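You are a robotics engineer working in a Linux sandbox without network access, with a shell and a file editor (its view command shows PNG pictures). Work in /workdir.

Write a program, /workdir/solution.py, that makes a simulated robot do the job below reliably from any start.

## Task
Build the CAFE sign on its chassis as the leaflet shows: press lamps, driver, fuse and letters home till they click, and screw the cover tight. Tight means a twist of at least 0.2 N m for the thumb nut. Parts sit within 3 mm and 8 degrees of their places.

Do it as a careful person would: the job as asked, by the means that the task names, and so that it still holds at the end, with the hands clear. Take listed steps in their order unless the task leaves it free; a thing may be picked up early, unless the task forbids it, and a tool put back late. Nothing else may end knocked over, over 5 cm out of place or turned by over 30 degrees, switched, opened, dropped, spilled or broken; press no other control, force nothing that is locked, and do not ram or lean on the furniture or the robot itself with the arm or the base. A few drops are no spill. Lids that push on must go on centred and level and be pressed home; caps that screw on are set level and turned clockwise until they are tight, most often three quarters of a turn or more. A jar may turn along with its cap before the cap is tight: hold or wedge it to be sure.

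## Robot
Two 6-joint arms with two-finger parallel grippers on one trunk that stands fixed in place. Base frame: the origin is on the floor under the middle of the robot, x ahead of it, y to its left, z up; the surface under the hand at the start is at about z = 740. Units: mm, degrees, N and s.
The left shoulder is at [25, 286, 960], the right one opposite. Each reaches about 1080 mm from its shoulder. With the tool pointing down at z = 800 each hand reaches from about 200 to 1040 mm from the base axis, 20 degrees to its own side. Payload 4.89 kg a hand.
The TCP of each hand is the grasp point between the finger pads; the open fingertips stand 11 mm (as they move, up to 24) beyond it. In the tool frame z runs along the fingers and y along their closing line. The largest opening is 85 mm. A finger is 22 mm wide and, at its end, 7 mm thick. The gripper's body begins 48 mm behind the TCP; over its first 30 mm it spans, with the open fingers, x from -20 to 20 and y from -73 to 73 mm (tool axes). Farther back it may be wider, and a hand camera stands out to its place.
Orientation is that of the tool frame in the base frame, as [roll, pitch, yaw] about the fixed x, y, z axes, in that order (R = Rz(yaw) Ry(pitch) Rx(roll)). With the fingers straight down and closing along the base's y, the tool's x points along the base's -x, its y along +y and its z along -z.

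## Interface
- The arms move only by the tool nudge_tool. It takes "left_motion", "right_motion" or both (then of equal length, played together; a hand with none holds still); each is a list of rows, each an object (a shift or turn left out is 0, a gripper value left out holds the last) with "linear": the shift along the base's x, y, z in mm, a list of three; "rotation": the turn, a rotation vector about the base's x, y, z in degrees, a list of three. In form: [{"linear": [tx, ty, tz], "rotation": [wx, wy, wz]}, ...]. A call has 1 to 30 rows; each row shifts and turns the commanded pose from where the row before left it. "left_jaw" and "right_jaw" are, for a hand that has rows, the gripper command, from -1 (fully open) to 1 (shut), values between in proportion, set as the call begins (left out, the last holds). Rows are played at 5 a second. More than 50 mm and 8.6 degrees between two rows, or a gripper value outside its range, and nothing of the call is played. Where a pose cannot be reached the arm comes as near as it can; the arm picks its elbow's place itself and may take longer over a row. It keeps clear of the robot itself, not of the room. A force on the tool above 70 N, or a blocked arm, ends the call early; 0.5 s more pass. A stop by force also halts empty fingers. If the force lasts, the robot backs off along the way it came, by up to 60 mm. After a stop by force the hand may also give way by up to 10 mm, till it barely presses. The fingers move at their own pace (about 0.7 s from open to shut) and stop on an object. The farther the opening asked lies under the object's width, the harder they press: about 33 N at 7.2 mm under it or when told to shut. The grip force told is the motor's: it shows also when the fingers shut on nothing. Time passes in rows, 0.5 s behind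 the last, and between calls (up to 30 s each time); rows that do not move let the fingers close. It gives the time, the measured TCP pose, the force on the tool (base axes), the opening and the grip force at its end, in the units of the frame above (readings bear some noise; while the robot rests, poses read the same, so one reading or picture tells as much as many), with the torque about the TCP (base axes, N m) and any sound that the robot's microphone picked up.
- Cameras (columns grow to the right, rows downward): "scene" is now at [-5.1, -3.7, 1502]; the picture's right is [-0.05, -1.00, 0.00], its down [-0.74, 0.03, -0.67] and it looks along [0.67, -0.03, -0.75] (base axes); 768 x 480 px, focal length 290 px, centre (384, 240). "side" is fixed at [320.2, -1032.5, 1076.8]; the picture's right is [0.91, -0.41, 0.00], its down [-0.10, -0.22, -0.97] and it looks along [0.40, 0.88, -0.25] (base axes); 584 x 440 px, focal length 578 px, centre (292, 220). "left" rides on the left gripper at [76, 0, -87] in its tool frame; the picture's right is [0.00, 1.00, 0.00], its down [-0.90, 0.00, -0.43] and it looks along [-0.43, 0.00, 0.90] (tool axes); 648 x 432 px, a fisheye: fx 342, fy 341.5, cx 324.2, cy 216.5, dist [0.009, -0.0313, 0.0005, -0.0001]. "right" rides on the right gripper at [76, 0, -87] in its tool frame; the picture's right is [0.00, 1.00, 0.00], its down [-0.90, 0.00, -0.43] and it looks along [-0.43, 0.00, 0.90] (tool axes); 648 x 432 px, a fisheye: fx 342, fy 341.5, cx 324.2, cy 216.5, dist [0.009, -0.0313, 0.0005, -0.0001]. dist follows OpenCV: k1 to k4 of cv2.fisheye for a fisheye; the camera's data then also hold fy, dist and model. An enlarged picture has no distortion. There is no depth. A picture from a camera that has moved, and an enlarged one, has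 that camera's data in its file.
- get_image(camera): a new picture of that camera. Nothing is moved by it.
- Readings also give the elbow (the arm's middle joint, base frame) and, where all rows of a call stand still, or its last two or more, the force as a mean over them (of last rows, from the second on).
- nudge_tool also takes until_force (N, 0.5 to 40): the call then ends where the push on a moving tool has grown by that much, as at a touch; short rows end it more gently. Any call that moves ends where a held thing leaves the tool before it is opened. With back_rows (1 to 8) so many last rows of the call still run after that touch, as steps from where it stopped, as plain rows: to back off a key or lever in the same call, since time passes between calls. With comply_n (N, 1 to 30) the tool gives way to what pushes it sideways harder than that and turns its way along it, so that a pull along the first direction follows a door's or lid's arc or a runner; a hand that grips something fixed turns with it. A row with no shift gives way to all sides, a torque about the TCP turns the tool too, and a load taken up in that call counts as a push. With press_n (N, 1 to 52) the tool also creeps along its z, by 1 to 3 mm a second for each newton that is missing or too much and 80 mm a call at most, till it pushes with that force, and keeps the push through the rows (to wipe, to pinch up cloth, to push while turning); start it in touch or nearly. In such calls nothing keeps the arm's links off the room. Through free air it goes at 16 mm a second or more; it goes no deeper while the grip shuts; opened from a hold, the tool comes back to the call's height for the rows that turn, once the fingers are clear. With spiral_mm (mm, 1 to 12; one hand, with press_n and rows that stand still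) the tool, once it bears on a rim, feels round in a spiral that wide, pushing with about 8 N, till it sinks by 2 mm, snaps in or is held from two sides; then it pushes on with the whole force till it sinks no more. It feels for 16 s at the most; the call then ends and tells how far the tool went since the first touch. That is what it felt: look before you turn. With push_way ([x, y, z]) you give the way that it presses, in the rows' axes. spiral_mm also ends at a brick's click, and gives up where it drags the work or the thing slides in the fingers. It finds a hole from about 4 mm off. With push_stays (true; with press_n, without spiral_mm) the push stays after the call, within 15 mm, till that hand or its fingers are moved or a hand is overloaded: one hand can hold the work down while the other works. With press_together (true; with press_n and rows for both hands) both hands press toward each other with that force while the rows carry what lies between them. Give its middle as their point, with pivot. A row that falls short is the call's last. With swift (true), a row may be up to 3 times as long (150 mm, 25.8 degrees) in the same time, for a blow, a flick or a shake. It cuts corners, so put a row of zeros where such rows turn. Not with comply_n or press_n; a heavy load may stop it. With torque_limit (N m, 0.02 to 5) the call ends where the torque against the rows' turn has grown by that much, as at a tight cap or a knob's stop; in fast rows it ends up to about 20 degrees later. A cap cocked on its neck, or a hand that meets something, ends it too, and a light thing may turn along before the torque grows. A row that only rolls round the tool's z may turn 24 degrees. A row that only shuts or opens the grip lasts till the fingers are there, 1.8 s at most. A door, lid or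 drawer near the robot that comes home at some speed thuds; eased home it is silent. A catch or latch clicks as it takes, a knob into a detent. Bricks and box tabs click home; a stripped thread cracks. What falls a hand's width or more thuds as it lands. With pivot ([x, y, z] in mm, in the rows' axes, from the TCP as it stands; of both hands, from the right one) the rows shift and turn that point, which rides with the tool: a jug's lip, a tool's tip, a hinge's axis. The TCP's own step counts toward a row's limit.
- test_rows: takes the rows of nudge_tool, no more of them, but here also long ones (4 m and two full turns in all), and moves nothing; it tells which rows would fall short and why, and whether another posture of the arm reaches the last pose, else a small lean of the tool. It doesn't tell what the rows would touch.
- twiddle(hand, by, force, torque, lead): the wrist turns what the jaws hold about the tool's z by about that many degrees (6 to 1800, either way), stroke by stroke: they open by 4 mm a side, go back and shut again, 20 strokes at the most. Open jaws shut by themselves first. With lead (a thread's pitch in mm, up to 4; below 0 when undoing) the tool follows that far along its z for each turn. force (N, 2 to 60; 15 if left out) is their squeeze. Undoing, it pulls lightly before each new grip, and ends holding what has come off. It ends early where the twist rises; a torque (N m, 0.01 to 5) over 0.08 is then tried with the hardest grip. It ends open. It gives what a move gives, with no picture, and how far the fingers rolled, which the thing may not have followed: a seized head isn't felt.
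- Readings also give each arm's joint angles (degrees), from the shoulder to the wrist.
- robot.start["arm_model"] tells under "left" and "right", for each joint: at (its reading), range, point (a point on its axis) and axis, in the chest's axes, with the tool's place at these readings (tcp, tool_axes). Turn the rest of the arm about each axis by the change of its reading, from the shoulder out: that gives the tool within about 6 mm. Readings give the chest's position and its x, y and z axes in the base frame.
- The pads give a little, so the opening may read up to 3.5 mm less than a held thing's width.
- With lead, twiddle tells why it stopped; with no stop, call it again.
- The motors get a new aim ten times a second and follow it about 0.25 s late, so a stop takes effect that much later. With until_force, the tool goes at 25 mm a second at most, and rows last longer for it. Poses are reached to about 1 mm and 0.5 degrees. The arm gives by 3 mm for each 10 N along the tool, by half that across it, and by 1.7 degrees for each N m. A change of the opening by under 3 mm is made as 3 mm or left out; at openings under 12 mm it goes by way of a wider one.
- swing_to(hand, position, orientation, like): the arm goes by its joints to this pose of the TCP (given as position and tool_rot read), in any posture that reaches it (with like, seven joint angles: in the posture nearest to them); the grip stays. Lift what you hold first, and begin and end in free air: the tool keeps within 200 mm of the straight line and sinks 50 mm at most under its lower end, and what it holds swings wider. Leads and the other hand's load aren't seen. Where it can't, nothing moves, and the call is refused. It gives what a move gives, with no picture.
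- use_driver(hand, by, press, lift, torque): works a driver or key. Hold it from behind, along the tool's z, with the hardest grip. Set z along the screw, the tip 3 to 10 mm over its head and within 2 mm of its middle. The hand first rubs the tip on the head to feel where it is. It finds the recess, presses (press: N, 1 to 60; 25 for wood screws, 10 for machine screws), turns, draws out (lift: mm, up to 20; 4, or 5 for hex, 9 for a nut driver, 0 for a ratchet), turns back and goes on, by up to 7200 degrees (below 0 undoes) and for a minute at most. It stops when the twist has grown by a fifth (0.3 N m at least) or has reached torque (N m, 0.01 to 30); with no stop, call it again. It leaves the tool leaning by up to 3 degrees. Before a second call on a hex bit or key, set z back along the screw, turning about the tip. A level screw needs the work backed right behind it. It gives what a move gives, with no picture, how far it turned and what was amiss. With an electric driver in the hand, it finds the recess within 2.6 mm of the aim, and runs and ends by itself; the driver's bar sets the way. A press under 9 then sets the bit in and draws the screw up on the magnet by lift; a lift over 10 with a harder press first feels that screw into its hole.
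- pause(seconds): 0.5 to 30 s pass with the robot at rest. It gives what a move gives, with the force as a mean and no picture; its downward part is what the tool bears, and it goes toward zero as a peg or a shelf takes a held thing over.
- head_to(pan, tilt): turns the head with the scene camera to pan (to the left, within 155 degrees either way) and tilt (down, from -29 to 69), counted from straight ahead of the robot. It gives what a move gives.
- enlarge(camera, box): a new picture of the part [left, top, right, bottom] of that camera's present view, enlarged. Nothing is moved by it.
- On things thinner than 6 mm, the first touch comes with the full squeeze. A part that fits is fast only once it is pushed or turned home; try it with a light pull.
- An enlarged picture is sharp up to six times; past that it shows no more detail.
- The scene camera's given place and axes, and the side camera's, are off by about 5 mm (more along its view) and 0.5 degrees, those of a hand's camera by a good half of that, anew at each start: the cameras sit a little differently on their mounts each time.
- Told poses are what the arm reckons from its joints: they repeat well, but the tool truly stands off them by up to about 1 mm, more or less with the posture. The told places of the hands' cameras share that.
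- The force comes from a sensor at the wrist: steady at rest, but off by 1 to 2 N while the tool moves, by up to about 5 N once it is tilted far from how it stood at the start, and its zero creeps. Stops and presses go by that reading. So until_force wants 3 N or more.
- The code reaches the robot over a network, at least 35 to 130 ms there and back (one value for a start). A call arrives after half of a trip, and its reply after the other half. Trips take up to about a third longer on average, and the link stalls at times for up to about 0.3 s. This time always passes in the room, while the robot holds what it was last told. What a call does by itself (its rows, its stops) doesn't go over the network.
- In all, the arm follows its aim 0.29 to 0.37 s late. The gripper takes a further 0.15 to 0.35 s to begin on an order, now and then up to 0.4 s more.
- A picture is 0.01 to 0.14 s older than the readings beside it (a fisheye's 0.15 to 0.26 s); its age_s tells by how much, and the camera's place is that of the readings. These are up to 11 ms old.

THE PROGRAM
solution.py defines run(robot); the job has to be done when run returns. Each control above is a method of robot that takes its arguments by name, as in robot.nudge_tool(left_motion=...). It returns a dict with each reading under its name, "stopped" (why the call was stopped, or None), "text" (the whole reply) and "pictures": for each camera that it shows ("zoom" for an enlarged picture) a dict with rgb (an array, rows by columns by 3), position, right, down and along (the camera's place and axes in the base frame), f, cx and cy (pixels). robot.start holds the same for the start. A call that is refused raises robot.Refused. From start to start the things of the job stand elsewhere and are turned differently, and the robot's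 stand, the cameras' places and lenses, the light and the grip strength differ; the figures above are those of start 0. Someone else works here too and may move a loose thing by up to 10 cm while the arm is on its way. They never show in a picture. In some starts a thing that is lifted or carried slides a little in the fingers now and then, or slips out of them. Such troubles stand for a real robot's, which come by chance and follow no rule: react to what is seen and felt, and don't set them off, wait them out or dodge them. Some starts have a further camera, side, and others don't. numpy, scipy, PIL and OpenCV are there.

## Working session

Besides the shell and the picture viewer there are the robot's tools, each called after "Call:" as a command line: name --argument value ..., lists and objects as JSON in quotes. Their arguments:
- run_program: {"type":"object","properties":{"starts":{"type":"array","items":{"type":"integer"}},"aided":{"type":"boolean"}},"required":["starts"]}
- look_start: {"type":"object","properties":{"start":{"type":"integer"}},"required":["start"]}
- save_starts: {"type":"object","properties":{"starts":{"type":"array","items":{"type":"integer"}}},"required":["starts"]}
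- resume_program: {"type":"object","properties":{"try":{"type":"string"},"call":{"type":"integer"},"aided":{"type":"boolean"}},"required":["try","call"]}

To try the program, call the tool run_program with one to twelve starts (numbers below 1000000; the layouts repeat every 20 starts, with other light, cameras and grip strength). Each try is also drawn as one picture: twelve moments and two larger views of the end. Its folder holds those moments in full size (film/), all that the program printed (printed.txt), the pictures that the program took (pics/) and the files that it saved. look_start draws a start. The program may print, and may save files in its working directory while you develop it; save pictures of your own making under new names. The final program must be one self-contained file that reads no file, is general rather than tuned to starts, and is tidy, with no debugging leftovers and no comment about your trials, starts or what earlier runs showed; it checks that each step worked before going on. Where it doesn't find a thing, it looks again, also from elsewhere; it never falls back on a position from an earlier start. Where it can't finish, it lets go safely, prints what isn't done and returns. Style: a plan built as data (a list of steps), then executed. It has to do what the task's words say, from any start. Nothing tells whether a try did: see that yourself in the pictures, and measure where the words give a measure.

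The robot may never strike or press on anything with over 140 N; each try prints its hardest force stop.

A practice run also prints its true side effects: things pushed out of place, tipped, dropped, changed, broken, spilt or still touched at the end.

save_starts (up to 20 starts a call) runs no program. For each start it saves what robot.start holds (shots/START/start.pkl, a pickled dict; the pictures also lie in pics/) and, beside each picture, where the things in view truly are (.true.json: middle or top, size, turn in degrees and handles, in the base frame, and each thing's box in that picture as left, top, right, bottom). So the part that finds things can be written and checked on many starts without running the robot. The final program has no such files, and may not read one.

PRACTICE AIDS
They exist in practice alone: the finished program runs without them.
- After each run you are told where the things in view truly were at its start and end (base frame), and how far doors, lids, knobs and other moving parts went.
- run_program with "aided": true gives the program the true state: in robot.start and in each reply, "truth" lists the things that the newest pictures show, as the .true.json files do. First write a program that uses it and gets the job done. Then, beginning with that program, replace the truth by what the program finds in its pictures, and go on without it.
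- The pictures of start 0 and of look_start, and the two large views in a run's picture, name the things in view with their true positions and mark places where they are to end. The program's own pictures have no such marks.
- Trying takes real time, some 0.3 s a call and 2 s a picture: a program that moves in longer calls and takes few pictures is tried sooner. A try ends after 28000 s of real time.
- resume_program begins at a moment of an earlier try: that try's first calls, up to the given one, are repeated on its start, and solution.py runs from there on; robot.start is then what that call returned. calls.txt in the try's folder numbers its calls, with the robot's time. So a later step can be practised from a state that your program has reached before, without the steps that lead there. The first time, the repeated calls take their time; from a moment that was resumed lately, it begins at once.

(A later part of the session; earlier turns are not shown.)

```bash
cd /workdir; cat src/40_arms.py src/50_planning.py
```

```text
# ---------------------------------------------------------------- arms

DOWN = frame(yaw=180, roll=180)    # fingers down, camera toward the robot
UPPER_ARM, FOREARM, WRIST_AHEAD, WRIST_ASIDE, HAND_LENGTH = 425.0, 392.0, 100.0, 134.0, 242.0
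GIVE = 0.3                         # mm that the arm yields to each newton along the tool
WIDE_BOX = [74, 0, 574, 432]
STILL = {"linear": [0.0, 0.0, 0.0]}


class Slipped(Trouble):
    """The part has left the fingers."""


@dataclass
class Posture:
    spare: float         # reach left over
    heading: float
    roll: float          # of the last joint; 0 has the camera toward the robot
    joints: np.ndarray   # places of the wrist's joints


@dataclass
class Load:
    """What a hand holds. `pose` is the part's, in the tool's frame."""
    grip: "Grip"
    pose: np.ndarray

    @property
    def kind(self):
        return self.grip.kind


class Arm:
    """One arm with its gripper and camera."""

    def __init__(self, robot, side, readings):
        self.robot, self.side, self.readings = robot, side, readings
        self.sign = 1 if side == "left" else -1
        self.base = np.add(readings["chest position"], readings["arm_model"][side]["point"][0])
        self.rest = frame(380, self.sign * 380, 1150) @ DOWN
        self.lens = readings["pictures"][side]
        self.camera = inverse(self.pose) @ View(self.lens).told
        self.mount = np.eye(4)
        self.load = None
        self.clicked = False

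    @property
    def pose(self):
        return frame(*self.readings[self.side + "_position"], *self.readings[self.side + "_tool_rot"][::-1])

    @property
    def opening(self):
        return self.readings[self.side + "_gripper_width"]

    @property
    def push(self):
        """The upward force on the tool."""
        return self.readings[self.side + "_ft_force"][2]

    @property
    def twist(self):
        """The torque on the tool about the vertical."""
        return self.readings[self.side + "_ft_torque"][2]

    @property
    def body(self):
        return [(solid, self.pose) for solid in hand_solids(round(self.opening))]

    @property
    def fingers(self):
        """What of the hand its own camera can see."""
        return self.body[3:]

    @property
    def cargo(self):
        return Thing(self.load.kind, self.pose @ self.load.pose).body if self.load else []

    def over(self, goal):
        """How far the tool is above the goal."""
        return self.pose[2, 3] - goal[2, 3]

    def posture(self, pose):
        wrist = pose[:3, 3] - HAND_LENGTH * pose[:3, 2]
        x, y, _ = wrist - self.base
        heading = np.arctan2(y, x) + self.sign * np.arcsin(min(1.0, WRIST_ASIDE / np.hypot(x, y)))
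        across = np.array([-np.sin(heading), np.cos(heading), 0])
        ahead = np.cross(pose[:3, 2], across)
        ahead /= np.linalg.norm(ahead)
        bend = wrist - WRIST_AHEAD * ahead + self.sign * WRIST_ASIDE * across
        roll = np.degrees(np.arctan2(-ahead @ pose[:3, 1], -ahead @ pose[:3, 0]))
        spare = UPPER_ARM + FOREARM - np.linalg.norm(bend - self.base)
        return Posture(spare, np.degrees(heading), roll, np.array([wrist, bend]))

    def unfold(self, pose):
        """The pose as place, lean and spin, with the spin counted as the wrist has to turn."""
        lean = Rotation.align_vectors([-pose[:3, 2]], [[0, 0, 1]])[0]
        posture = self.posture(pose)
        near = posture.heading + posture.roll
        spin = near + wrap(yaw_of(lean.inv().as_matrix() @ pose[:3, :3]) - near)
        return np.r_[pose[:3, 3], lean.as_rotvec(degrees=True), spin]

    def path(self, start, goal, pace):
        """Poses on the straight way, at most `pace` mm and 8 degrees apart."""
        a, b = self.unfold(start), self.unfold(goal)
        turn = np.linalg.norm((b - a)[3:6]) + abs((b - a)[6])
        count = int(max(np.linalg.norm((b - a)[:3]) / pace, turn / 8)) + 1
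        poses = []
        for state in np.linspace(a, b, count + 1):
            pose = frame(*state[:3], state[6]) @ DOWN
            pose[:3, :3] = Rotation.from_rotvec(state[3:6], degrees=True).as_matrix() @ pose[:3, :3]
            poses.append(pose)
        return poses

    def read(self, reply):
        self.readings.update(reply)
        self.clicked |= any(sound in str(reply.get("heard")) for sound in ("snap", "click"))

    def play(self, rows, opening=None, **options):
        """Plays the rows; tells whether they were stopped."""
        if opening is not None:
            options[self.side + "_jaw"] = float(np.clip(1 - 2 * opening / 85, -1, 1))
        for first in range(0, len(rows), 30):
            reply = self.robot.nudge_tool(**{self.side + "_motion": rows[first:first + 30]}, **options)
            log_call(self, rows, options, reply)  #dbg
            self.read(reply)
            if self.load and self.opening < self.load.grip.width - 5:
                self.load = None
                raise Slipped("the part slipped out of the fingers")
            if reply["stopped"]:
                return True
        return False

    def follow(self, poses, **options):
        rows = [{"linear": (b - a)[:3, 3].tolist(),
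                 "rotation": Rotation.from_matrix(b[:3, :3] @ a[:3, :3].T).as_rotvec(degrees=True).tolist()}
                for a, b in zip(poses, poses[1:])]
        return self.play(rows, **options)

    def step(self, goal, pace=45.0, **options):
        """One straight move from where the tool stands; tells whether it was stopped."""
        return self.follow(self.path(self.pose, goal, pace), **options)

    def move(self, goal, within=2.5, **options):
        """Goes to the goal through free air."""
        for _ in range(4):
            if self.step(goal, **options):
                raise Trouble(f"the {self.side} arm was stopped: {self.readings['stopped']}")
            miss = inverse(goal) @ self.pose
            off, askew = np.linalg.norm(miss[:3, 3]), np.degrees(Rotation.from_matrix(miss[:3, :3]).magnitude())
            if off < within and askew < max(within, 0.6):
                return
        if off > 3:
            raise Trouble(f"the {self.side} arm does not reach its goal")

    def lower(self, goal, pace=5.0, force=5.0):
        """Goes down to the goal unless it touches something first; tells whether it did."""
        return self.step(goal, pace, until_force=force)

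    def rise(self, height):
        """Goes straight up till the TCP is at that height, as far as the arm reaches."""
        goal = shifted(self.pose, z=height - self.pose[2, 3])
        while goal[2, 3] > self.pose[2, 3] + 1 and self.posture(goal).spare < 3:
            goal = shifted(goal, z=-5)
        if goal[2, 3] > self.pose[2, 3] + 1:
            self.move(goal, within=4.0, pace=30.0)

    def press(self, force, depth):
        """Pushes down with that force, following what gives way by up to `depth`."""
        self.lower(shifted(self.pose, z=-depth - GIVE * force), pace=1.0, force=force)

    def relax(self, zero):
        """Takes the push off the tool without leaving what it presses on."""
        for _ in range(3):
            if self.push - zero > 2.5:
                self.play([{"linear": [0, 0, GIVE * (self.push - zero - 1)]}])

    def shut(self):
        self.play([STILL], opening=0)

    def let_go(self):
        self.load = None
        self.play([STILL], opening=self.opening + 8)

    def look(self, point=None, radius=None):
        """A picture of all that the hand's camera sees, or of a point's surroundings."""
        area = WIDE_BOX
        if point is not None:
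            x, y, z = apply(inverse(self.pose @ self.camera), point)
            angle = np.arctan2(np.hypot(x, y), z) * np.array([x, y]) / (np.hypot(x, y) + 1e-9)
            half = np.clip(self.lens["f"] * radius / np.linalg.norm([x, y, z]), 54, 216)
            middle = np.clip([self.lens["cx"], self.lens["cy"]] + self.lens["f"] * angle, half, np.array([648, 432]) - half)
            area = [int(edge) for edge in (*(middle - half), *(middle + half))]
        return View(self.robot.enlarge(camera=self.side, box=area)["pictures"]["zoom"], self.mount)


# ---------------------------------------------------------------- planning

SKY = TABLE + 76.0     # what travels above this height clears everything on the table
TILTS = (0, -10, 10, -20, 20, -28, 28, -36, 36)
CANT = 17


@dataclass(eq=False)
class Grip:
    """A way for an arm to hold a kind of part."""
    arm: Arm
    kind: Kind
    turn: int
    tilt: int = 0     # about the fingers' closing line
    cant: int = 0     # across it, so that one finger stands higher than the other
    play: int = 14    # how much wider than the part the fingers open

    @property
    def width(self):
        return self.kind.grips[self.turn]

    @property
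    def opening(self):
        return self.width + self.play

    @cached_property
    def hold(self):
        """The tool's pose in the part's frame."""
        tilt, cant = np.radians([self.tilt, self.cant])
        tips = 5 + self.width / 2 * abs(np.sin(cant)) if self.cant else self.kind.grip_height
        middle = (tips + self.kind.height) / 2
        beyond = (middle - tips - 11 * abs(np.sin(tilt))) / np.cos(tilt) / np.cos(cant)
        return frame(0, 0, middle, self.turn, self.tilt, self.cant) @ DOWN @ frame(z=beyond - fingertip(self.width))


@dataclass
class Route:
    """The next leg of a part's way: to its seat, or to a spot on the table for a new grip."""
    thing: Thing
    grip: Grip
    goal: np.ndarray
    seats: bool
    cost: float


def aloft(tool, opening, load=None):
    """The tool's pose, raised until the hand and its load are above SKY."""
    points = hand_points(round(opening))
    if load:
        points = np.vstack([points, apply(load.pose, load.kind.bulk.corners)])
    return shifted(tool, z=max(0.0, SKY - apply(tool, points)[:, 2].min()))


class Bench:
    """What is known to stand on the table, and the ways to get at it."""

    def __init__(self, arms):
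        self.arms = arms
        self.room = None
        self.sign = Thing(CHASSIS, np.eye(4))
        self.loose = []
        self.missing = {kind: kind.count for kind in PARTS}

    def add_to_sign(self, kind, seat):
        solids = self.sign.kind.solids + [solid.placed(seat) for solid in kind.solids]
        self.sign.kind = replace(self.sign.kind, solids=solids)
        self.missing[kind] -= 1

    def update(self, kind, seen, sought=None):
        """Takes in what the map shows of the kind. Things that should have shown, and did not, go first."""
        known = sorted((thing for thing in self.loose if thing.kind is kind), key=seen.shows)
        found = seen.find(kind, self.missing[kind], known)
        kept = [old for old in known if old is not sought and all(apart(old.pose, new.pose) > kind.radius for new in found)]
        self.loose = [thing for thing in self.loose if thing.kind is not kind] + (found + kept)[:self.missing[kind]]
        return found

    def obstacles(self, near, reach, but=None):
        things = [thing for thing in self.loose if thing is not but and apart(thing.pose, near) < reach + thing.kind.radius]
        body = [(thing.kind.bulk, thing.pose) for thing in things]
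        if but is not self.sign and apart(self.sign.pose, near) < reach + self.sign.kind.radius:
            body += [(solid, pose) for solid, pose in self.sign.body if solid.z1 - solid.z0 > 2]
        return body

    def headroom(self, arm, tool, opening):
        """How far the arm stays from the wall and the leaflet."""
        points, joints = apply(tool, hand_points(round(opening))), arm.posture(tool).joints
        gaps = [self.room.wall - points[:, 1].max(), self.room.wall - joints[:, 1].max() - 55]
        for solid, pose in self.room.leaflet:
            back = inverse(pose)
            gaps += [solid.distance(apply(back, points)).min(), solid.distance(apply(back, joints)).min() - 60]
        return min(gaps)

    def effort(self, grip, pose, but=None):
        """How awkward the grip is on a part with that pose; infinite if it can't be done."""
        arm, tool, opening = grip.arm, pose @ grip.hold, grip.opening
        postures = [arm.posture(shifted(tool, z=rise)) for rise in (0, SKY - pose[2, 3])]
        spare, roll = min(p.spare for p in postures), max(abs(p.roll) for p in postures)
        if spare < 7 or roll > 165:
            return np.inf
        points = apply(tool, hand_points(opening))
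        points = points[points[:, 2] < SKY]
        gap = min(self.headroom(arm, tool, opening) - 3, 12.0 if points[:, 2].min() > TABLE + 2 else 0.0)
        obstacles = self.obstacles(pose, 120, but)
        for where in {id(at): at for _, at in obstacles}.values():
            local = apply(inverse(where), points)
            for solid in (solid for solid, at in obstacles if at is where):
                gap = min(gap, solid.distance(local[local[:, 2] < solid.z1 + 12]).min(initial=np.inf))
        if gap < 1.0:
            return np.inf
        return abs(grip.tilt) / 8 + abs(grip.cant) / 4 + max(0, 35 - spare) / 12 + (12 - gap) ** 2 / 20 + (roll / 130) ** 2

    def options(self, kind, pose, tilts=(0,), but=None, **manner):
        """The possible grips with their efforts, the easiest first."""
        grips = [Grip(arm, kind, turn, tilt, **manner) for arm in self.arms for turn in kind.grips for tilt in tilts]
        rated = [(self.effort(grip, pose, but), grip) for grip in grips]
        return sorted((pair for pair in rated if pair[0] < np.inf), key=lambda pair: pair[0])

    def picks(self, thing):
        """The ways to take the thing off the table; awkward ones only if there are no others."""
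        manners = [{}, {"play": 6}]
        if thing.kind.height - 12 > min(thing.kind.grips.values()) * np.sin(np.radians(CANT)):
            manners += [{"cant": CANT}, {"cant": -CANT}]
        for index, manner in enumerate(manners):
            if found := self.options(thing.kind, thing.pose, TILTS + (-45, 45) * bool(index), thing, **manner):
                return found
        return []

    def route(self, kind, seat):
        """The best next leg for getting a loose part of the kind into the seat."""
        fits = self.options(kind, self.sign.pose @ seat, play=8)
        things = [thing for thing in self.loose if thing.kind is kind]
        if not fits or not things:
            raise Trouble(f"no {kind.name} is in sight" if fits else "no hand reaches the seat")
        routes = []
        for thing in things:
            for effort, grip in self.options(kind, thing.pose, but=thing):
                routes += [Route(thing, grip, seat @ frame(yaw=fit.turn - grip.turn), True, effort + fitting)
                           for fitting, fit in fits
                           if fit.arm is grip.arm and (fit.turn - grip.turn) % max(kind.period, 1) == 0]
        if min((route.cost for route in routes), default=np.inf) > 5:
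            routes += [route for thing in things for route in self.detours(thing, fits)]
        if not routes:
            raise Trouble(f"no hand can take the {kind.name}")
        return min(routes, key=lambda route: route.cost)

    def detours(self, thing, fits):
        """Legs to free spots where a hand that reaches the seat can take the thing over."""
        kind = thing.kind
        picks = list({pick[1].arm: pick for pick in reversed(self.picks(thing))}.values())
        fits = list({(fit[1].arm, fit[1].turn % max(kind.period, 1)): fit for fit in reversed(fits)}.values())
        for effort, grip in picks:
            for fitting, fit in fits:
                for spot in self.spots(thing, grip.arm, fit.arm):
                    poses = [frame(*spot, TABLE, yaw) for yaw in range(0, 360, 45)]
                    costs = [self.effort(grip, pose, but=thing) + self.handover(fit, pose, thing) for pose in poses]
                    if min(costs) < np.inf:
                        cost = effort + fitting + min(costs) + 2
                        yield Route(thing, grip, poses[np.argmin(costs)], False, cost)
                        if min(costs) < 3:
                            break

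    def resting_places(self, grip, thing):
        """Poses on the table in which the grip can leave the thing."""
        for spot in self.spots(thing, grip.arm):
            poses = [frame(*spot, TABLE, yaw) for yaw in range(0, 360, 45)]
            efforts = [self.effort(grip, pose) for pose in poses]
            if min(efforts) < np.inf:
                yield poses[np.argmin(efforts)]

    def handover(self, fit, pose, thing):
        """The effort of taking the thing from that pose with any grip that fits like `fit`."""
        turns = [turn for turn in fit.kind.grips if (turn - fit.turn) % max(fit.kind.period, 1) == 0]
        turn = min(turns, key=lambda turn: abs(wrap(turn + yaw_of(pose))))
        return self.effort(Grip(fit.arm, fit.kind, turn), pose, but=thing)

    def spots(self, thing, *arms):
        """A few roomy places for the thing that the arms reach well."""
        points = self.room.survey.grid[::8, ::8].reshape(-1, 3)
        room = self.room.inland[::8, ::8].ravel() - 20
        for solid, pose in self.obstacles(thing.pose, np.inf, but=thing):
            room = np.minimum(room, solid.distance(apply(inverse(pose), points + [0, 0, 5])))
        room -= thing.kind.radius
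        stretch = np.max([np.hypot(*(points - arm.base)[:, :2].T) for arm in arms], axis=0)
        merit = np.minimum(room, 45) - np.maximum(stretch - 870, 0) / 3 - np.hypot(*(points - self.sign.pose[:3, 3])[:, :2].T) / 30
        chosen = []
        for index in np.argsort(-np.where(room > 0, merit, -np.inf))[:min(300, np.sum(room > 0))]:
            if len(chosen) < 6 and all(np.hypot(*(points[index, :2] - spot)) > 45 for spot in chosen):
                chosen.append(points[index, :2])
        return chosen

    def pull(self, steps):
        """The shortest shift of the chassis that brings all the steps' seats within easy reach."""
        def spare(shift):
            seats = [shifted(self.sign.pose @ step.seat, *shift) for step in steps]
            return min(max(arm.posture(frame(*seat[:2, 3], SKY + 32) @ DOWN).spare for arm in self.arms) for seat in seats)

        def merit(shift):
            back = inverse(shifted(self.sign.pose, *shift))
            gaps = [CHASSIS.bulk.distance(apply(back @ thing.pose, thing.kind.bulk.corners)).min() for thing in self.loose]
            return min(spare(shift), 18) - np.hypot(*shift) / 10 + min(*gaps, 8) / 3

        if spare((0, 0)) > 11:
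            return None
        return max(((x, y) for x in range(-48, 1, 4) for y in range(-40, 41, 8) if np.hypot(x, y) < 48.5), key=merit)
```

```bash
cd /workdir; cat src/60_job.py src/90_plan.py devsrc/full.py devsrc/log.py build.sh
```

```text
# ---------------------------------------------------------------- the work

SURVEY_AREA = (450, -800), (1180, 820)
SURVEY_STRIPS = ((820, 250), (330, -230), (-150, -800))
IN_FRONT = np.array([[x, y, TABLE] for x in range(600, 900, 12) for y in range(-500, 500, 12)])
LOOKOUTS = ((760, 150), (760, 420), (520, 420), (520, 150), (520, -150), (520, -480), (760, -480), (760, -150))
PITCH, TIGHT = 0.8, 0.3    # of the studs' thread; the twist given to the nuts in N m


class Job:
    def __init__(self, robot):
        self.robot = robot
        readings = dict(robot.start)
        self.arms = [Arm(robot, side, readings) for side in ("left", "right")]
        self.bench = Bench(self.arms)
        self.head_mount = np.eye(4)

    # ------------------------------------------------------------ getting about

    def park(self, arm):
        if np.linalg.norm((arm.pose - arm.rest)[:3, 3]) > 20:
            self.travel(arm, arm.rest)

    def travel(self, arm, goal, opening=None):
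        """Goes over everything on the table to the goal, or to where it is above SKY."""
        if goal is not arm.rest:
            self.park(self.arms[1 - self.arms.index(arm)])
        widest = max(arm.opening, opening or 0)
        arm.rise(aloft(arm.pose, arm.opening, arm.load)[2, 3])
        goal = aloft(goal, opening or arm.opening, arm.load)
        middle = (arm.pose + goal)[:3, 3] / 2
        inland = frame(min(middle[0], 680), min(middle[1], 300), 900) @ DOWN
        ways = [arm.path(arm.pose, goal, 45), arm.path(arm.pose, inland, 45) + arm.path(inland, goal, 45)[1:]]
        ways = [[arm.pose] + [aloft(pose, widest, arm.load) for pose in way[1:-1]] + [goal] for way in ways]
        if self.bench.room:
            gaps = [min(self.bench.headroom(arm, pose, widest) for pose in way) for way in ways]
            ways = ways if gaps[0] > min(12, gaps[1] - 1) else ways[1:]
        if arm.follow(ways[0], opening=opening):
            raise Trouble(f"the {arm.side} arm was stopped: {arm.readings['stopped']}")
        if np.linalg.norm((arm.pose - goal)[:3, 3]) > 3:
            arm.move(goal)

    # ------------------------------------------------------------ looking

    def head_views(self):
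        for arm in self.arms:
            self.park(arm)
        whole = View(self.robot.get_image(camera="scene")["pictures"]["scene"])
        views = []
        for strip in SURVEY_STRIPS:
            pixels = whole.project([[x, y, TABLE] for x, _ in SURVEY_AREA for y in strip]).clip(0, whole.rgb.shape[1::-1])
            area = [int(edge) for edge in (*pixels.min(axis=0), *pixels.max(axis=0))]
            views.append(View(self.robot.enlarge(camera="scene", box=area)["pictures"]["zoom"], self.head_mount))
        return views

    def survey(self, views):
        """Finds the table, the chassis, the leaflet and the loose parts in the head's views."""
        bench, hands = self.bench, [pair for arm in self.arms for pair in arm.body]
        rough = Map(views, *SURVEY_AREA, 5.0, IN_FRONT, hands).match(bench.sign.kind, np.array([780.0, 0]), 400)
        seen = Map(views, *SURVEY_AREA, 2.0, IN_FRONT, hands)
        sign = seen.sharpen(seen.match(bench.sign.kind, rough.pose[:2, 3], 30))
        if sign.score < 0.55:
            raise Trouble("the chassis is not in sight")
        if apart(sign.pose, bench.sign.pose) > 8 or abs(wrap(yaw_of(sign.pose) - yaw_of(bench.sign.pose))) > 5:
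            bench.sign = sign
        bench.room, bench.loose = Room(seen), []
        seen.explain(sign.body)
        bench.room.find_leaflet()
        for kind in PARTS:
            if bench.missing[kind]:
                bench.update(kind, seen)
        log_survey(self, sign)  #dbg

    def sweep(self, kind):
        """Looks over the table with the hands' cameras till a part of the kind turns up."""
        bench = self.bench
        for x, y in LOOKOUTS:
            arm, place = self.arms[int(y < 0)], frame(x, y, TABLE + 210) @ DOWN
            if bench.headroom(arm, place, 85) > 10:
                self.travel(arm, place, opening=85)
                seen = self.flatten(arm, arm.look(), shifted(place, x=100), 260, 1.0 + kind.radius / 50, arm.fingers)
                seen.explain(bench.sign.body)
                if bench.update(kind, seen):
                    return

    def calibrate_hand(self, arm):
        """Finds how the hand's camera sits, from three views of the chassis; finds the chassis too."""
        sign = self.bench.sign
        place = sign.pose[:2, 3] - arm.base[:2]
        place = arm.base[:2] + place * min(1.0, 850 / np.linalg.norm(place))
        views, screens = [], []
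        for turn in (-80, 0, 80):
            self.travel(arm, frame(*place, TABLE + 160, turn) @ DOWN, opening=85)
            arm.play([STILL])
            views.append(arm.look())
            screens.append(arm.fingers)
        seen = self.flatten(arm, views[1], sign.pose, 260, 2.5, screens[1])
        guess = seen.sharpen(seen.match(sign.kind, sign.pose[:2, 3], 60))
        pose, mount, agreement = calibrate(views, screens, sign.kind.solids, guess.pose, [10, 10, 3, 3, 3, 4, 0.4, 0.4, 0.4])
        note("calibrated", arm.side, six(pose), six(mount), agreement, guess.score)  #dbg
        if agreement < 0.3:
            raise Trouble(f"the {arm.side} hand's camera does not make out the chassis")
        sign.pose, arm.mount = pose, mount

    def prepare(self):
        """Learns the table and the cameras' errors."""
        self.robot.head_to(pan=0, tilt=45)
        views = self.head_views()
        self.survey(views)
        seen = self.bench.sign.pose
        for arm in sorted(self.arms, key=lambda arm: arm.sign * seen[1, 3]):
            self.calibrate_hand(arm)
        exact = self.bench.sign.pose
        view = min(views, key=lambda view: abs(view.project(seen[:3, 3])[0] - view.rgb.shape[1] / 2))
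        self.head_mount = inverse(view.told) @ exact @ inverse(seen) @ view.told
        for view in views:
            view.pose = view.told @ self.head_mount
        self.survey(views)
        self.bench.sign.pose = exact

    def flatten(self, arm, view, middle, reach, step, screens):
        return Map([view], middle[:2, 3] - reach, middle[:2, 3] + reach, step, self.bench.room.ground, screens)

    def spot(self, arm, thing):
        """Looks for the thing with the hand's camera; gives it back if it is about where it was."""
        kind, known = thing.kind, sum(other.kind is thing.kind for other in self.bench.loose)
        seen = self.flatten(arm, arm.look(), thing.pose, 150 + kind.radius, 1.0 + kind.radius / 70, arm.fingers)
        seen.explain(self.bench.sign.body)
        for found in self.bench.update(kind, seen, thing):
            note("  spotted", kind.name, six(found.pose), round(found.score, 2), "expected", six(thing.pose))  #dbg
            turned = wrap(yaw_of(found.pose) - yaw_of(thing.pose), kind.period) if kind.period else 0
            if apart(found.pose, thing.pose) < 20 and abs(turned) < 16:
                found.pose = frame(*found.pose[:3, 3], yaw_of(thing.pose) + turned)
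                return found
        if sum(other.kind is kind for other in self.bench.loose) < known:
            raise Trouble(f"the {kind.name} is gone from its place")
        return None

    def sight_sign(self, arm, view):
        """The chassis's pose as this arm's camera sees it from where it is."""
        sign, screens = self.bench.sign, arm.fingers + arm.cargo
        pose, agreement = refine(view, sign.kind.solids, sign.pose, [4, 4, 1.2, 1.5, 0.3, 0.3], (5, 2.5, 1.2, 0.8), screens, 2.0)
        if agreement < 0.5:
            note("  sign not where expected", agreement)  #dbg
            found = self.flatten(arm, view, sign.pose, 320, 3.0, screens).match(sign.kind, sign.pose[:2, 3], 110)
            pose, agreement = refine(view, sign.kind.solids, found.pose, [8, 8, 1.2, 3, 0.3, 0.3], (12, 6, 3, 1.5, 0.8), screens, 2.0)
        log_fit("sign", arm, view, sign.kind.solids, sign.pose, pose, agreement, screens)  #dbg
        if agreement < 0.5:
            raise Trouble("the chassis is not where it was")
        sign.pose = level(pose)
        return pose

    def sight_load(self, arm, view, reaches):
        """Measures how the part sits in the fingers."""
        load = arm.load
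        axes = frame(yaw=yaw_of(inverse(load.pose)))
        solids = [solid.placed(inverse(axes)) for solid in load.kind.solids]
        guess = arm.pose @ load.pose @ axes
        screens = [(solid, arm.pose) for solid in hand_solids(load.grip.width + 4)[3:]] + self.bench.sign.body
        spin = 0.6 if load.kind.period else 1e-3
        pose, agreement = refine(view, solids, guess, [2, 2, 0.3, spin, 0.4, 0.2], reaches, screens, 1.0)
        if agreement < 0.7:
            slid = refine(view, solids, guess, [5, 2, 4, spin, 6, 0.3], (8, 5, 3, *reaches), screens, 1.0)
            note("  slid?", agreement, slid[1])  #dbg
            if slid[1] > agreement + 0.15:
                pose, agreement = slid
        log_fit(load.kind.name, arm, view, solids, guess, pose, agreement, screens)  #dbg
        load.pose = inverse(arm.pose) @ pose @ inverse(axes)

    # ------------------------------------------------------------ handling

    def take(self, grip, pose):
        """Closes the fingers on the part that has this pose."""
        arm, tool = grip.arm, pose @ grip.hold
        arm.move(shifted(tool, z=TABLE + 36 - min(pose[2, 3] + grip.kind.grip_height, TABLE + 10)))
        if arm.lower(tool):
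            raise Trouble(f"the fingers met something on their way to the {grip.kind.name}")
        arm.shut()
        if abs(arm.opening - grip.width) > 3.5:
            arm.play([STILL], opening=grip.opening)
            raise Trouble(f"the fingers missed the {grip.kind.name}")
        held = inverse(grip.hold)
        held[[0, 2], 3] = (inverse(arm.pose) @ pose)[[0, 2], 3]
        arm.load = Load(grip, held)

    def set_down(self, arm, spot):
        kind, tool = arm.load.kind, spot @ inverse(arm.load.pose)
        self.travel(arm, tool)
        arm.move(shifted(tool, z=34))
        zero = arm.push
        if arm.lower(shifted(tool, z=7)):
            raise Trouble(f"something lies where the {kind.name} was to be set down")
        arm.lower(shifted(tool, z=-5), pace=2.0, force=3.5)
        arm.relax(zero)
        self.bench.loose.append(Thing(kind, level(arm.pose @ arm.load.pose)))
        arm.let_go()

    def put_away(self, arm):
        """Leaves what the hand holds on a free spot of the table."""
        for spot in self.bench.resting_places(arm.load.grip, Thing(arm.load.kind, arm.pose @ arm.load.pose)):
            try:
                return self.set_down(arm, spot)
            except Trouble:
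                if not arm.load:
                    return

    def fetch(self, step):
        """Gets a part into a hand that can put it in; gives that hand and the part's seat."""
        bench = self.bench
        for _ in range(8):
            if not any(thing.kind is step.kind for thing in bench.loose):
                self.sweep(step.kind)
            route = bench.route(step.kind, step.seat)
            grip, arm = route.grip, route.grip.arm
            note(step.name, "route", arm.side, grip.turn, grip.tilt, six(route.thing.pose), route.seats, six(route.goal), round(route.cost, 1))  #dbg
            self.travel(arm, route.thing.pose @ grip.hold, opening=grip.opening)
            thing = self.spot(arm, route.thing)
            if not thing or bench.effort(grip, thing.pose, but=thing) == np.inf:
                continue
            self.take(grip, thing.pose)
            bench.loose.remove(thing)
            if route.seats:
                return arm, route.goal
            self.set_down(arm, route.goal)
        raise Trouble(f"the {step.kind.name} could not be fetched")

    def draw_near(self, steps):
        """Slides the chassis closer, by its fuse holder, if a seat is beyond easy reach."""
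        bench = self.bench
        shift = bench.pull(steps)
        if shift is None:
            return
        holder = frame(FUSE_X, SERVICE_Y, DECK)
        options = bench.options(HOLDER, bench.sign.pose @ holder, TILTS[:5], play=10)
        if not options:
            raise Trouble("no hand reaches the chassis")
        grip = options[0][1]
        arm = grip.arm
        note("pull", shift, arm.side, grip.turn, grip.tilt)  #dbg
        self.travel(arm, bench.sign.pose @ holder @ grip.hold, opening=grip.opening)
        self.take(grip, self.sight_sign(arm, arm.look()) @ holder)
        arm.move(shifted(arm.pose, *shift), pace=6.0)
        bench.sign.pose = shifted(bench.sign.pose, *shift)
        arm.let_go()
        arm.rise(SKY + 40)
        self.sight_sign(arm, arm.look())

    def aim(self, arm, seat, sign):
        """Lines the held part up just over its seat; gives the chassis's pose as seen from there."""
        load, kind = arm.load, arm.load.kind
        hover = shifted(sign @ seat @ inverse(load.pose), z=kind.lead + 3)
        if arm.pose[2, 3] > hover[2, 3] + 8:
            if apart(arm.pose, hover) > 3:
                arm.move(shifted(hover, z=arm.pose[2, 3] - hover[2, 3]))
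            arm.lower(hover)
        sign = self.sight_sign(arm, arm.look())
        middle = apply(arm.pose @ load.pose, [0, 0, kind.height / 2])
        self.sight_load(arm, arm.look(middle, min(kind.radius + 8, 70)), (2, 1, 0.6))
        note("  off at hover", six(inverse(sign @ seat) @ arm.pose @ load.pose))  #dbg
        arm.move(shifted(sign @ seat @ inverse(load.pose), z=kind.lead), within=0.8, pace=5.0)
        return sign

    def insert(self, arm, seat):
        """Pushes the held part past the rim of its seat; gives the tool's goal and its unloaded push."""
        load, kind = arm.load, arm.load.kind
        self.travel(arm, self.bench.sign.pose @ seat @ inverse(load.pose))
        view = arm.look()
        sign = self.sight_sign(arm, view)
        self.sight_load(arm, view, (4, 2, 1))
        for attempt in range(4):
            sign = self.aim(arm, seat, sign)
            goal, zero = sign @ seat @ inverse(load.pose), arm.push
            arm.clicked = False
            if kind.lead < kind.rim + 10 or not arm.lower(shifted(goal, z=kind.rim + 3), pace=3.0, force=4.0):
                arm.lower(shifted(goal, z=-1.5), pace=1.5, force=3.5)
            note("  touched at", six(inverse(sign @ seat) @ arm.pose @ load.pose))  #dbg
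            if arm.over(goal) < kind.rim + 4:
                arm.press(kind.push, max(arm.over(goal), 0) + 2)
                arm.relax(zero)
                note("  pushed to", six(inverse(sign @ seat) @ arm.pose @ load.pose), arm.clicked)  #dbg
                if attempt and not arm.clicked and arm.over(goal) > 0.58 * kind.rim:
                    arm.play([STILL] * 2, press_n=kind.push, spiral_mm=3)
                    note("  felt", six(inverse(sign @ seat) @ arm.pose @ load.pose), arm.clicked)  #dbg
            if arm.over(goal) < 0.58 * kind.rim or kind.clicks and arm.clicked:
                return goal, zero
            arm.rise(goal[2, 3] + kind.lead + 3)
        raise Trouble(f"the {kind.name} does not go into its seat")

    def press_home(self, arm, goal, zero):
        """Presses harder till the part has clicked, if it is one that does, and checks how deep it sits."""
        kind = arm.load.kind
        for force in (30, 38, 45):
            if kind.clicks and not arm.clicked:
                arm.press(force, max(arm.over(goal), 0) + 2)
                arm.relax(zero)
                note("  pressed", force, arm.over(goal), arm.clicked)  #dbg
        if not (arm.clicked if kind.clicks else arm.over(goal) < 2.5):
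            raise Trouble(f"the {kind.name} does not go home")

    def screw(self, arm):
        """Runs the held nut down its stud and tightens it."""
        arm.play([{"rotation": [0, 0, -15]}] * 4, press_n=6)
        arm.load, turned = None, 60
        for _ in range(6):
            reply = self.robot.twiddle(hand=arm.side, by=1800, lead=PITCH, torque=TIGHT)
            log_call(arm, [STILL], {}, reply)  #dbg
            arm.read(reply)
            turned += reply["fingers rolled"]
            if "twist" in str(reply["stopped"]):
                note("  tight after", turned)  #dbg
                dev_torque(arm)  #dbg
                return
        raise Trouble("the nut does not come tight")

    def fit(self, step):
        arm, seat = self.fetch(step)
        goal, zero = self.insert(arm, seat)
        if step.kind is NUT:
            self.screw(arm)
        else:
            self.press_home(arm, goal, zero)
        dev_seated(self, arm, seat)  #dbg
        self.bench.add_to_sign(step.kind, seat)
        arm.let_go()
        arm.rise(aloft(arm.pose, arm.opening)[2, 3])
        dev_released(self, arm, step, seat)  #dbg

    # ------------------------------------------------------------ the whole job

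    def clear_hands(self):
        for arm in self.arms:
            if arm.load:
                self.put_away(arm)
        for arm in self.arms:
            self.park(arm)

    def persist(self, action, attempts=5):
        """Does the action; after trouble, frees the hands, takes a fresh look and tries again."""
        for attempt in range(attempts):
            try:
                if attempt:
                    self.clear_hands()
                    self.survey(self.head_views())
                return action()
            except (Trouble, self.robot.Refused) as trouble:
                print(f"trouble: {trouble}")
                note("TROUBLE", trouble)  #dbg
        raise Trouble("out of attempts")

    def build(self, plan):
        """Carries out the plan; gives the steps that are left undone."""
        todo = list(plan)
        try:
            self.persist(self.prepare)
            self.persist(lambda: self.draw_near(todo))
            while todo:
                self.persist(lambda: self.fit(todo[0]))
                todo.pop(0)
        except Trouble:
            pass
        self.persist(self.clear_hands)
        return todo
# ---------------------------------------------------------------- the plan

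@dataclass
class Step:
    name: str
    kind: Kind
    seat: np.ndarray    # in the chassis's frame


PLAN = [
    *(Step(f"lamp {n}", LAMP, frame(x, BAY_Y, DECK + 5)) for n, x in enumerate(BAYS, 1)),
    Step("driver", DRIVER, frame(DRIVER_X, SERVICE_Y, DECK)),
    Step("fuse", FUSE, frame(FUSE_X, SERVICE_Y, DECK - 0.5)),
    *(Step(f"collar {n}", COLLAR, frame(x, BAY_Y, DECK)) for n, x in enumerate(BAYS, 1)),
    *(Step(kind.name, kind, frame(x, BAY_Y, DECK + 22)) for kind, x in zip(LETTERS, BAYS)),
    Step("cover", COVER, frame(0, SERVICE_Y, DECK)),
    *(Step(f"nut {n}", NUT, frame(x, SERVICE_Y, DECK + 28)) for n, x in enumerate(STUDS, 1)),
]
DEEP=False
def run(robot):
    job=Job(Proxy(robot))
    try:
        left=job.build(PLAN); print('left',[s.name for s in left])
    except Exception: note(traceback.format_exc()); print(traceback.format_exc()[-500:])
    print(Dev.clock,round(time.time()-Dev.t0))
# ---- dev only
import json,pickle,time,os,sys,traceback
np.set_printoptions(suppress=True,linewidth=200)
class Dev: variant=0; calls=0; zooms=0; clock=0; t0=time.time(); last=None; truth=None; f=None
def six(T): return [float(x) for x in np.round(np.r_[T[:3,3],Rotation.from_matrix(T[:3,:3]).as_euler('xyz',degrees=True)[::-1]],2)]
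def note(*a):
    s=f'[{Dev.calls} {Dev.clock:.0f}s {time.time()-Dev.t0:.0f}r] '+' '.join(str(round(float(x),2)) if isinstance(x,(float,np.floating)) else str(x) for x in a)
    open('log.txt','a').write(s+'\n')
class Proxy:
    def __init__(s,r): s.r=r; s.start=r.start; s.Refused=r.Refused
    def __getattr__(s,n):
        def f(**k):
            Dev.calls+=1; rep=getattr(s.r,n)(**k); Dev.clock=rep.get('clock',Dev.clock); Dev.zooms+=n=='enlarge'
            if 'truth' in rep: Dev.truth=rep['truth']
            return rep
        return f
SKIP=('left_','right_','chest','head ','pictures','text','clock','stopped','truth','left joints','right joints','stops so')
def log_call(arm,rows,options,l):
    h=arm.side; d=np.round(np.sum([r.get('linear',[0,0,0]) for r in rows],0),1).tolist()
    note('      .',h[0],len(rows),d,{k[-5:]:round(v,2) if isinstance(v,float) else v for k,v in options.items()},'->',l[h+'_position'],l[h+'_tool_rot'],'F',l[h+'_ft_force'],'T',l[h+'_ft_torque'],'w',l[h+'_gripper_width'],(l['stopped'] or '')[:70],{k:v for k,v in l.items() if not k.startswith(SKIP)} or '')
def log_survey(job,sign):
    b=job.bench; note('survey',six(sign.pose),sign.score,'wall',b.room.wall,[six(p) for _,p in b.room.leaflet],[(t.kind.name,*np.round(six(t.pose)[:4:1]).astype(int)[[0,1,3]].tolist(),round(t.score,2)) for t in b.loose])
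def log_fit(tag,arm,view,solids,guess,pose,q,screens):
    note('    fit',tag,'#',Dev.zooms-1,six(inverse(guess)@pose),'q',q,six(pose) if tag=='sign' else '')
    pickle.dump(dict(tag=tag,n=Dev.zooms-1,call=Dev.calls,mount=arm.mount,tool=arm.pose,w=arm.opening,guess=guess,pose=pose,q=q,load=arm.load and (arm.load.kind.name,arm.load.pose),side=arm.side),open('fits.pkl','ab'))
def dev_seated(job,arm,seat):
    if not DEEP or not arm.load: return
    sign=job.sight_sign(arm,arm.look()); k=arm.load.kind
    job.sight_load(arm,arm.look(apply(arm.pose@arm.load.pose,[0,0,k.height/2]),min(k.radius+8,70)),(2,1,.6))
    note('  SEATED',k.name,six(inverse(sign@seat)@arm.pose@arm.load.pose))
def dev_released(job,arm,step,seat):
    if DEEP:
        sign=job.sight_sign(arm,arm.look()); k=step.kind; v=arm.look(apply(sign@seat,[0,0,k.height/2]),k.radius+10)
        p,q=refine(v,k.solids,sign@seat,[2,2,1,2 if k.period else .001,1,1],(3,1.5,.8,.6),arm.fingers,1.0); log_fit('free '+k.name,arm,v,k.solids,sign@seat,p,q,[])
    note('DONE',step.name); dev_save(job,step.name)
class _P(pickle.Pickler):
    def persistent_id(s,o):
        if isinstance(o,Kind) and o in (*PARTS,CHASSIS,HOLDER): return 'k'+o.name
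        if isinstance(o,Proxy): return 'robot'
        if isinstance(o,View): return 'none'
        if isinstance(o,dict) and 'scene' in o or isinstance(o,dict) and 'zoom' in o: return 'none'
        if isinstance(o,np.ndarray) and o.ndim==3 and o.dtype!=np.float64: return 'none'
def dev_save(job,name):
    if not Dev.save: return
    try:
        import gzip,types
        if Job.__module__ not in sys.modules or not hasattr(sys.modules[Job.__module__],'Job'):
            m=types.ModuleType('devmod'); m.__dict__.update({k:v for k,v in globals().items() if not k.startswith('__')}); sys.modules['devmod']=m
            for v in list(globals().values()):
                if isinstance(v,type) and v.__module__==Proxy.__module__ and v is not Proxy: v.__module__='devmod'
        job.bench.room.survey.known={}
        with gzip.open(f'state_{Dev.calls}.gz','wb',compresslevel=1) as g: _P(g).dump(job)
    except Exception as e: note('save failed',repr(e))
def dev_load(path,robot):
    import gzip
    class U(pickle.Unpickler):
        def persistent_load(s,p): return robot if p=='robot' else None if p=='none' else next(k for k in (*PARTS,CHASSIS,HOLDER) if k.name==p[1:])
        def find_class(s,m,n): return globals()[n] if n in globals() and not m.startswith(('numpy','scipy')) else super().find_class(m,n)
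    return U(gzip.open(path)).load()
Dev.save=True
def dev_slot():
    k=0
    while True:
        try: os.mkdir(f'/workdir/lock/{k}'); return k
        except FileExistsError: k+=1

def dev_torque(arm):
    if not DEEP: return
    arm.shut(); t0=arm.twist; y0=yaw_of(arm.pose); out=[]
    for i in range(8):
        arm.play([{'rotation':[0,0,-1.5]},STILL]); out.append((round(wrap(yaw_of(arm.pose)-y0),1),round(arm.twist-t0,2)))
        if abs(arm.twist-t0)>0.3: break
    note('  TORQUE',out)
cd /workdir; cat src/*.py devsrc/log.py > core.py
[ -n "$1" ] && cat core.py devsrc/$1.py > solution.py
rm -rf lock/*
true
```

```bash
cd /workdir; cat t23.py; python3 t23.py 207:35 207:48 212:38
```

```text
from an import *
ims=[]
for a in sys.argv[1:]:
    run,n=a.split(':'); run='014_start'+run; n=int(n); Z=zooms(run)
    r=[r for r in fits(run) if r['n']==n and r['tag']!='sign'][0]; r['path']=Z[n]; v=view(r); k=KN[r['tag']]
    scr=[(s,r['tool']) for s in hand_solids(round(r['w'])+4)[3:]]
    p,q=refine(v,k.solids,r['guess'],[2,2,.3,.001,.4,.2],(2,1,.6),scr,1.0); print(q)
    ims.append(overlay(v,Outline(v,k.solids,p,scr,1.0).trace(p,.6),p))
save(ims,3,.8)
0.6296296296296297
0.5370370370370371
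0.5555555555555556
```

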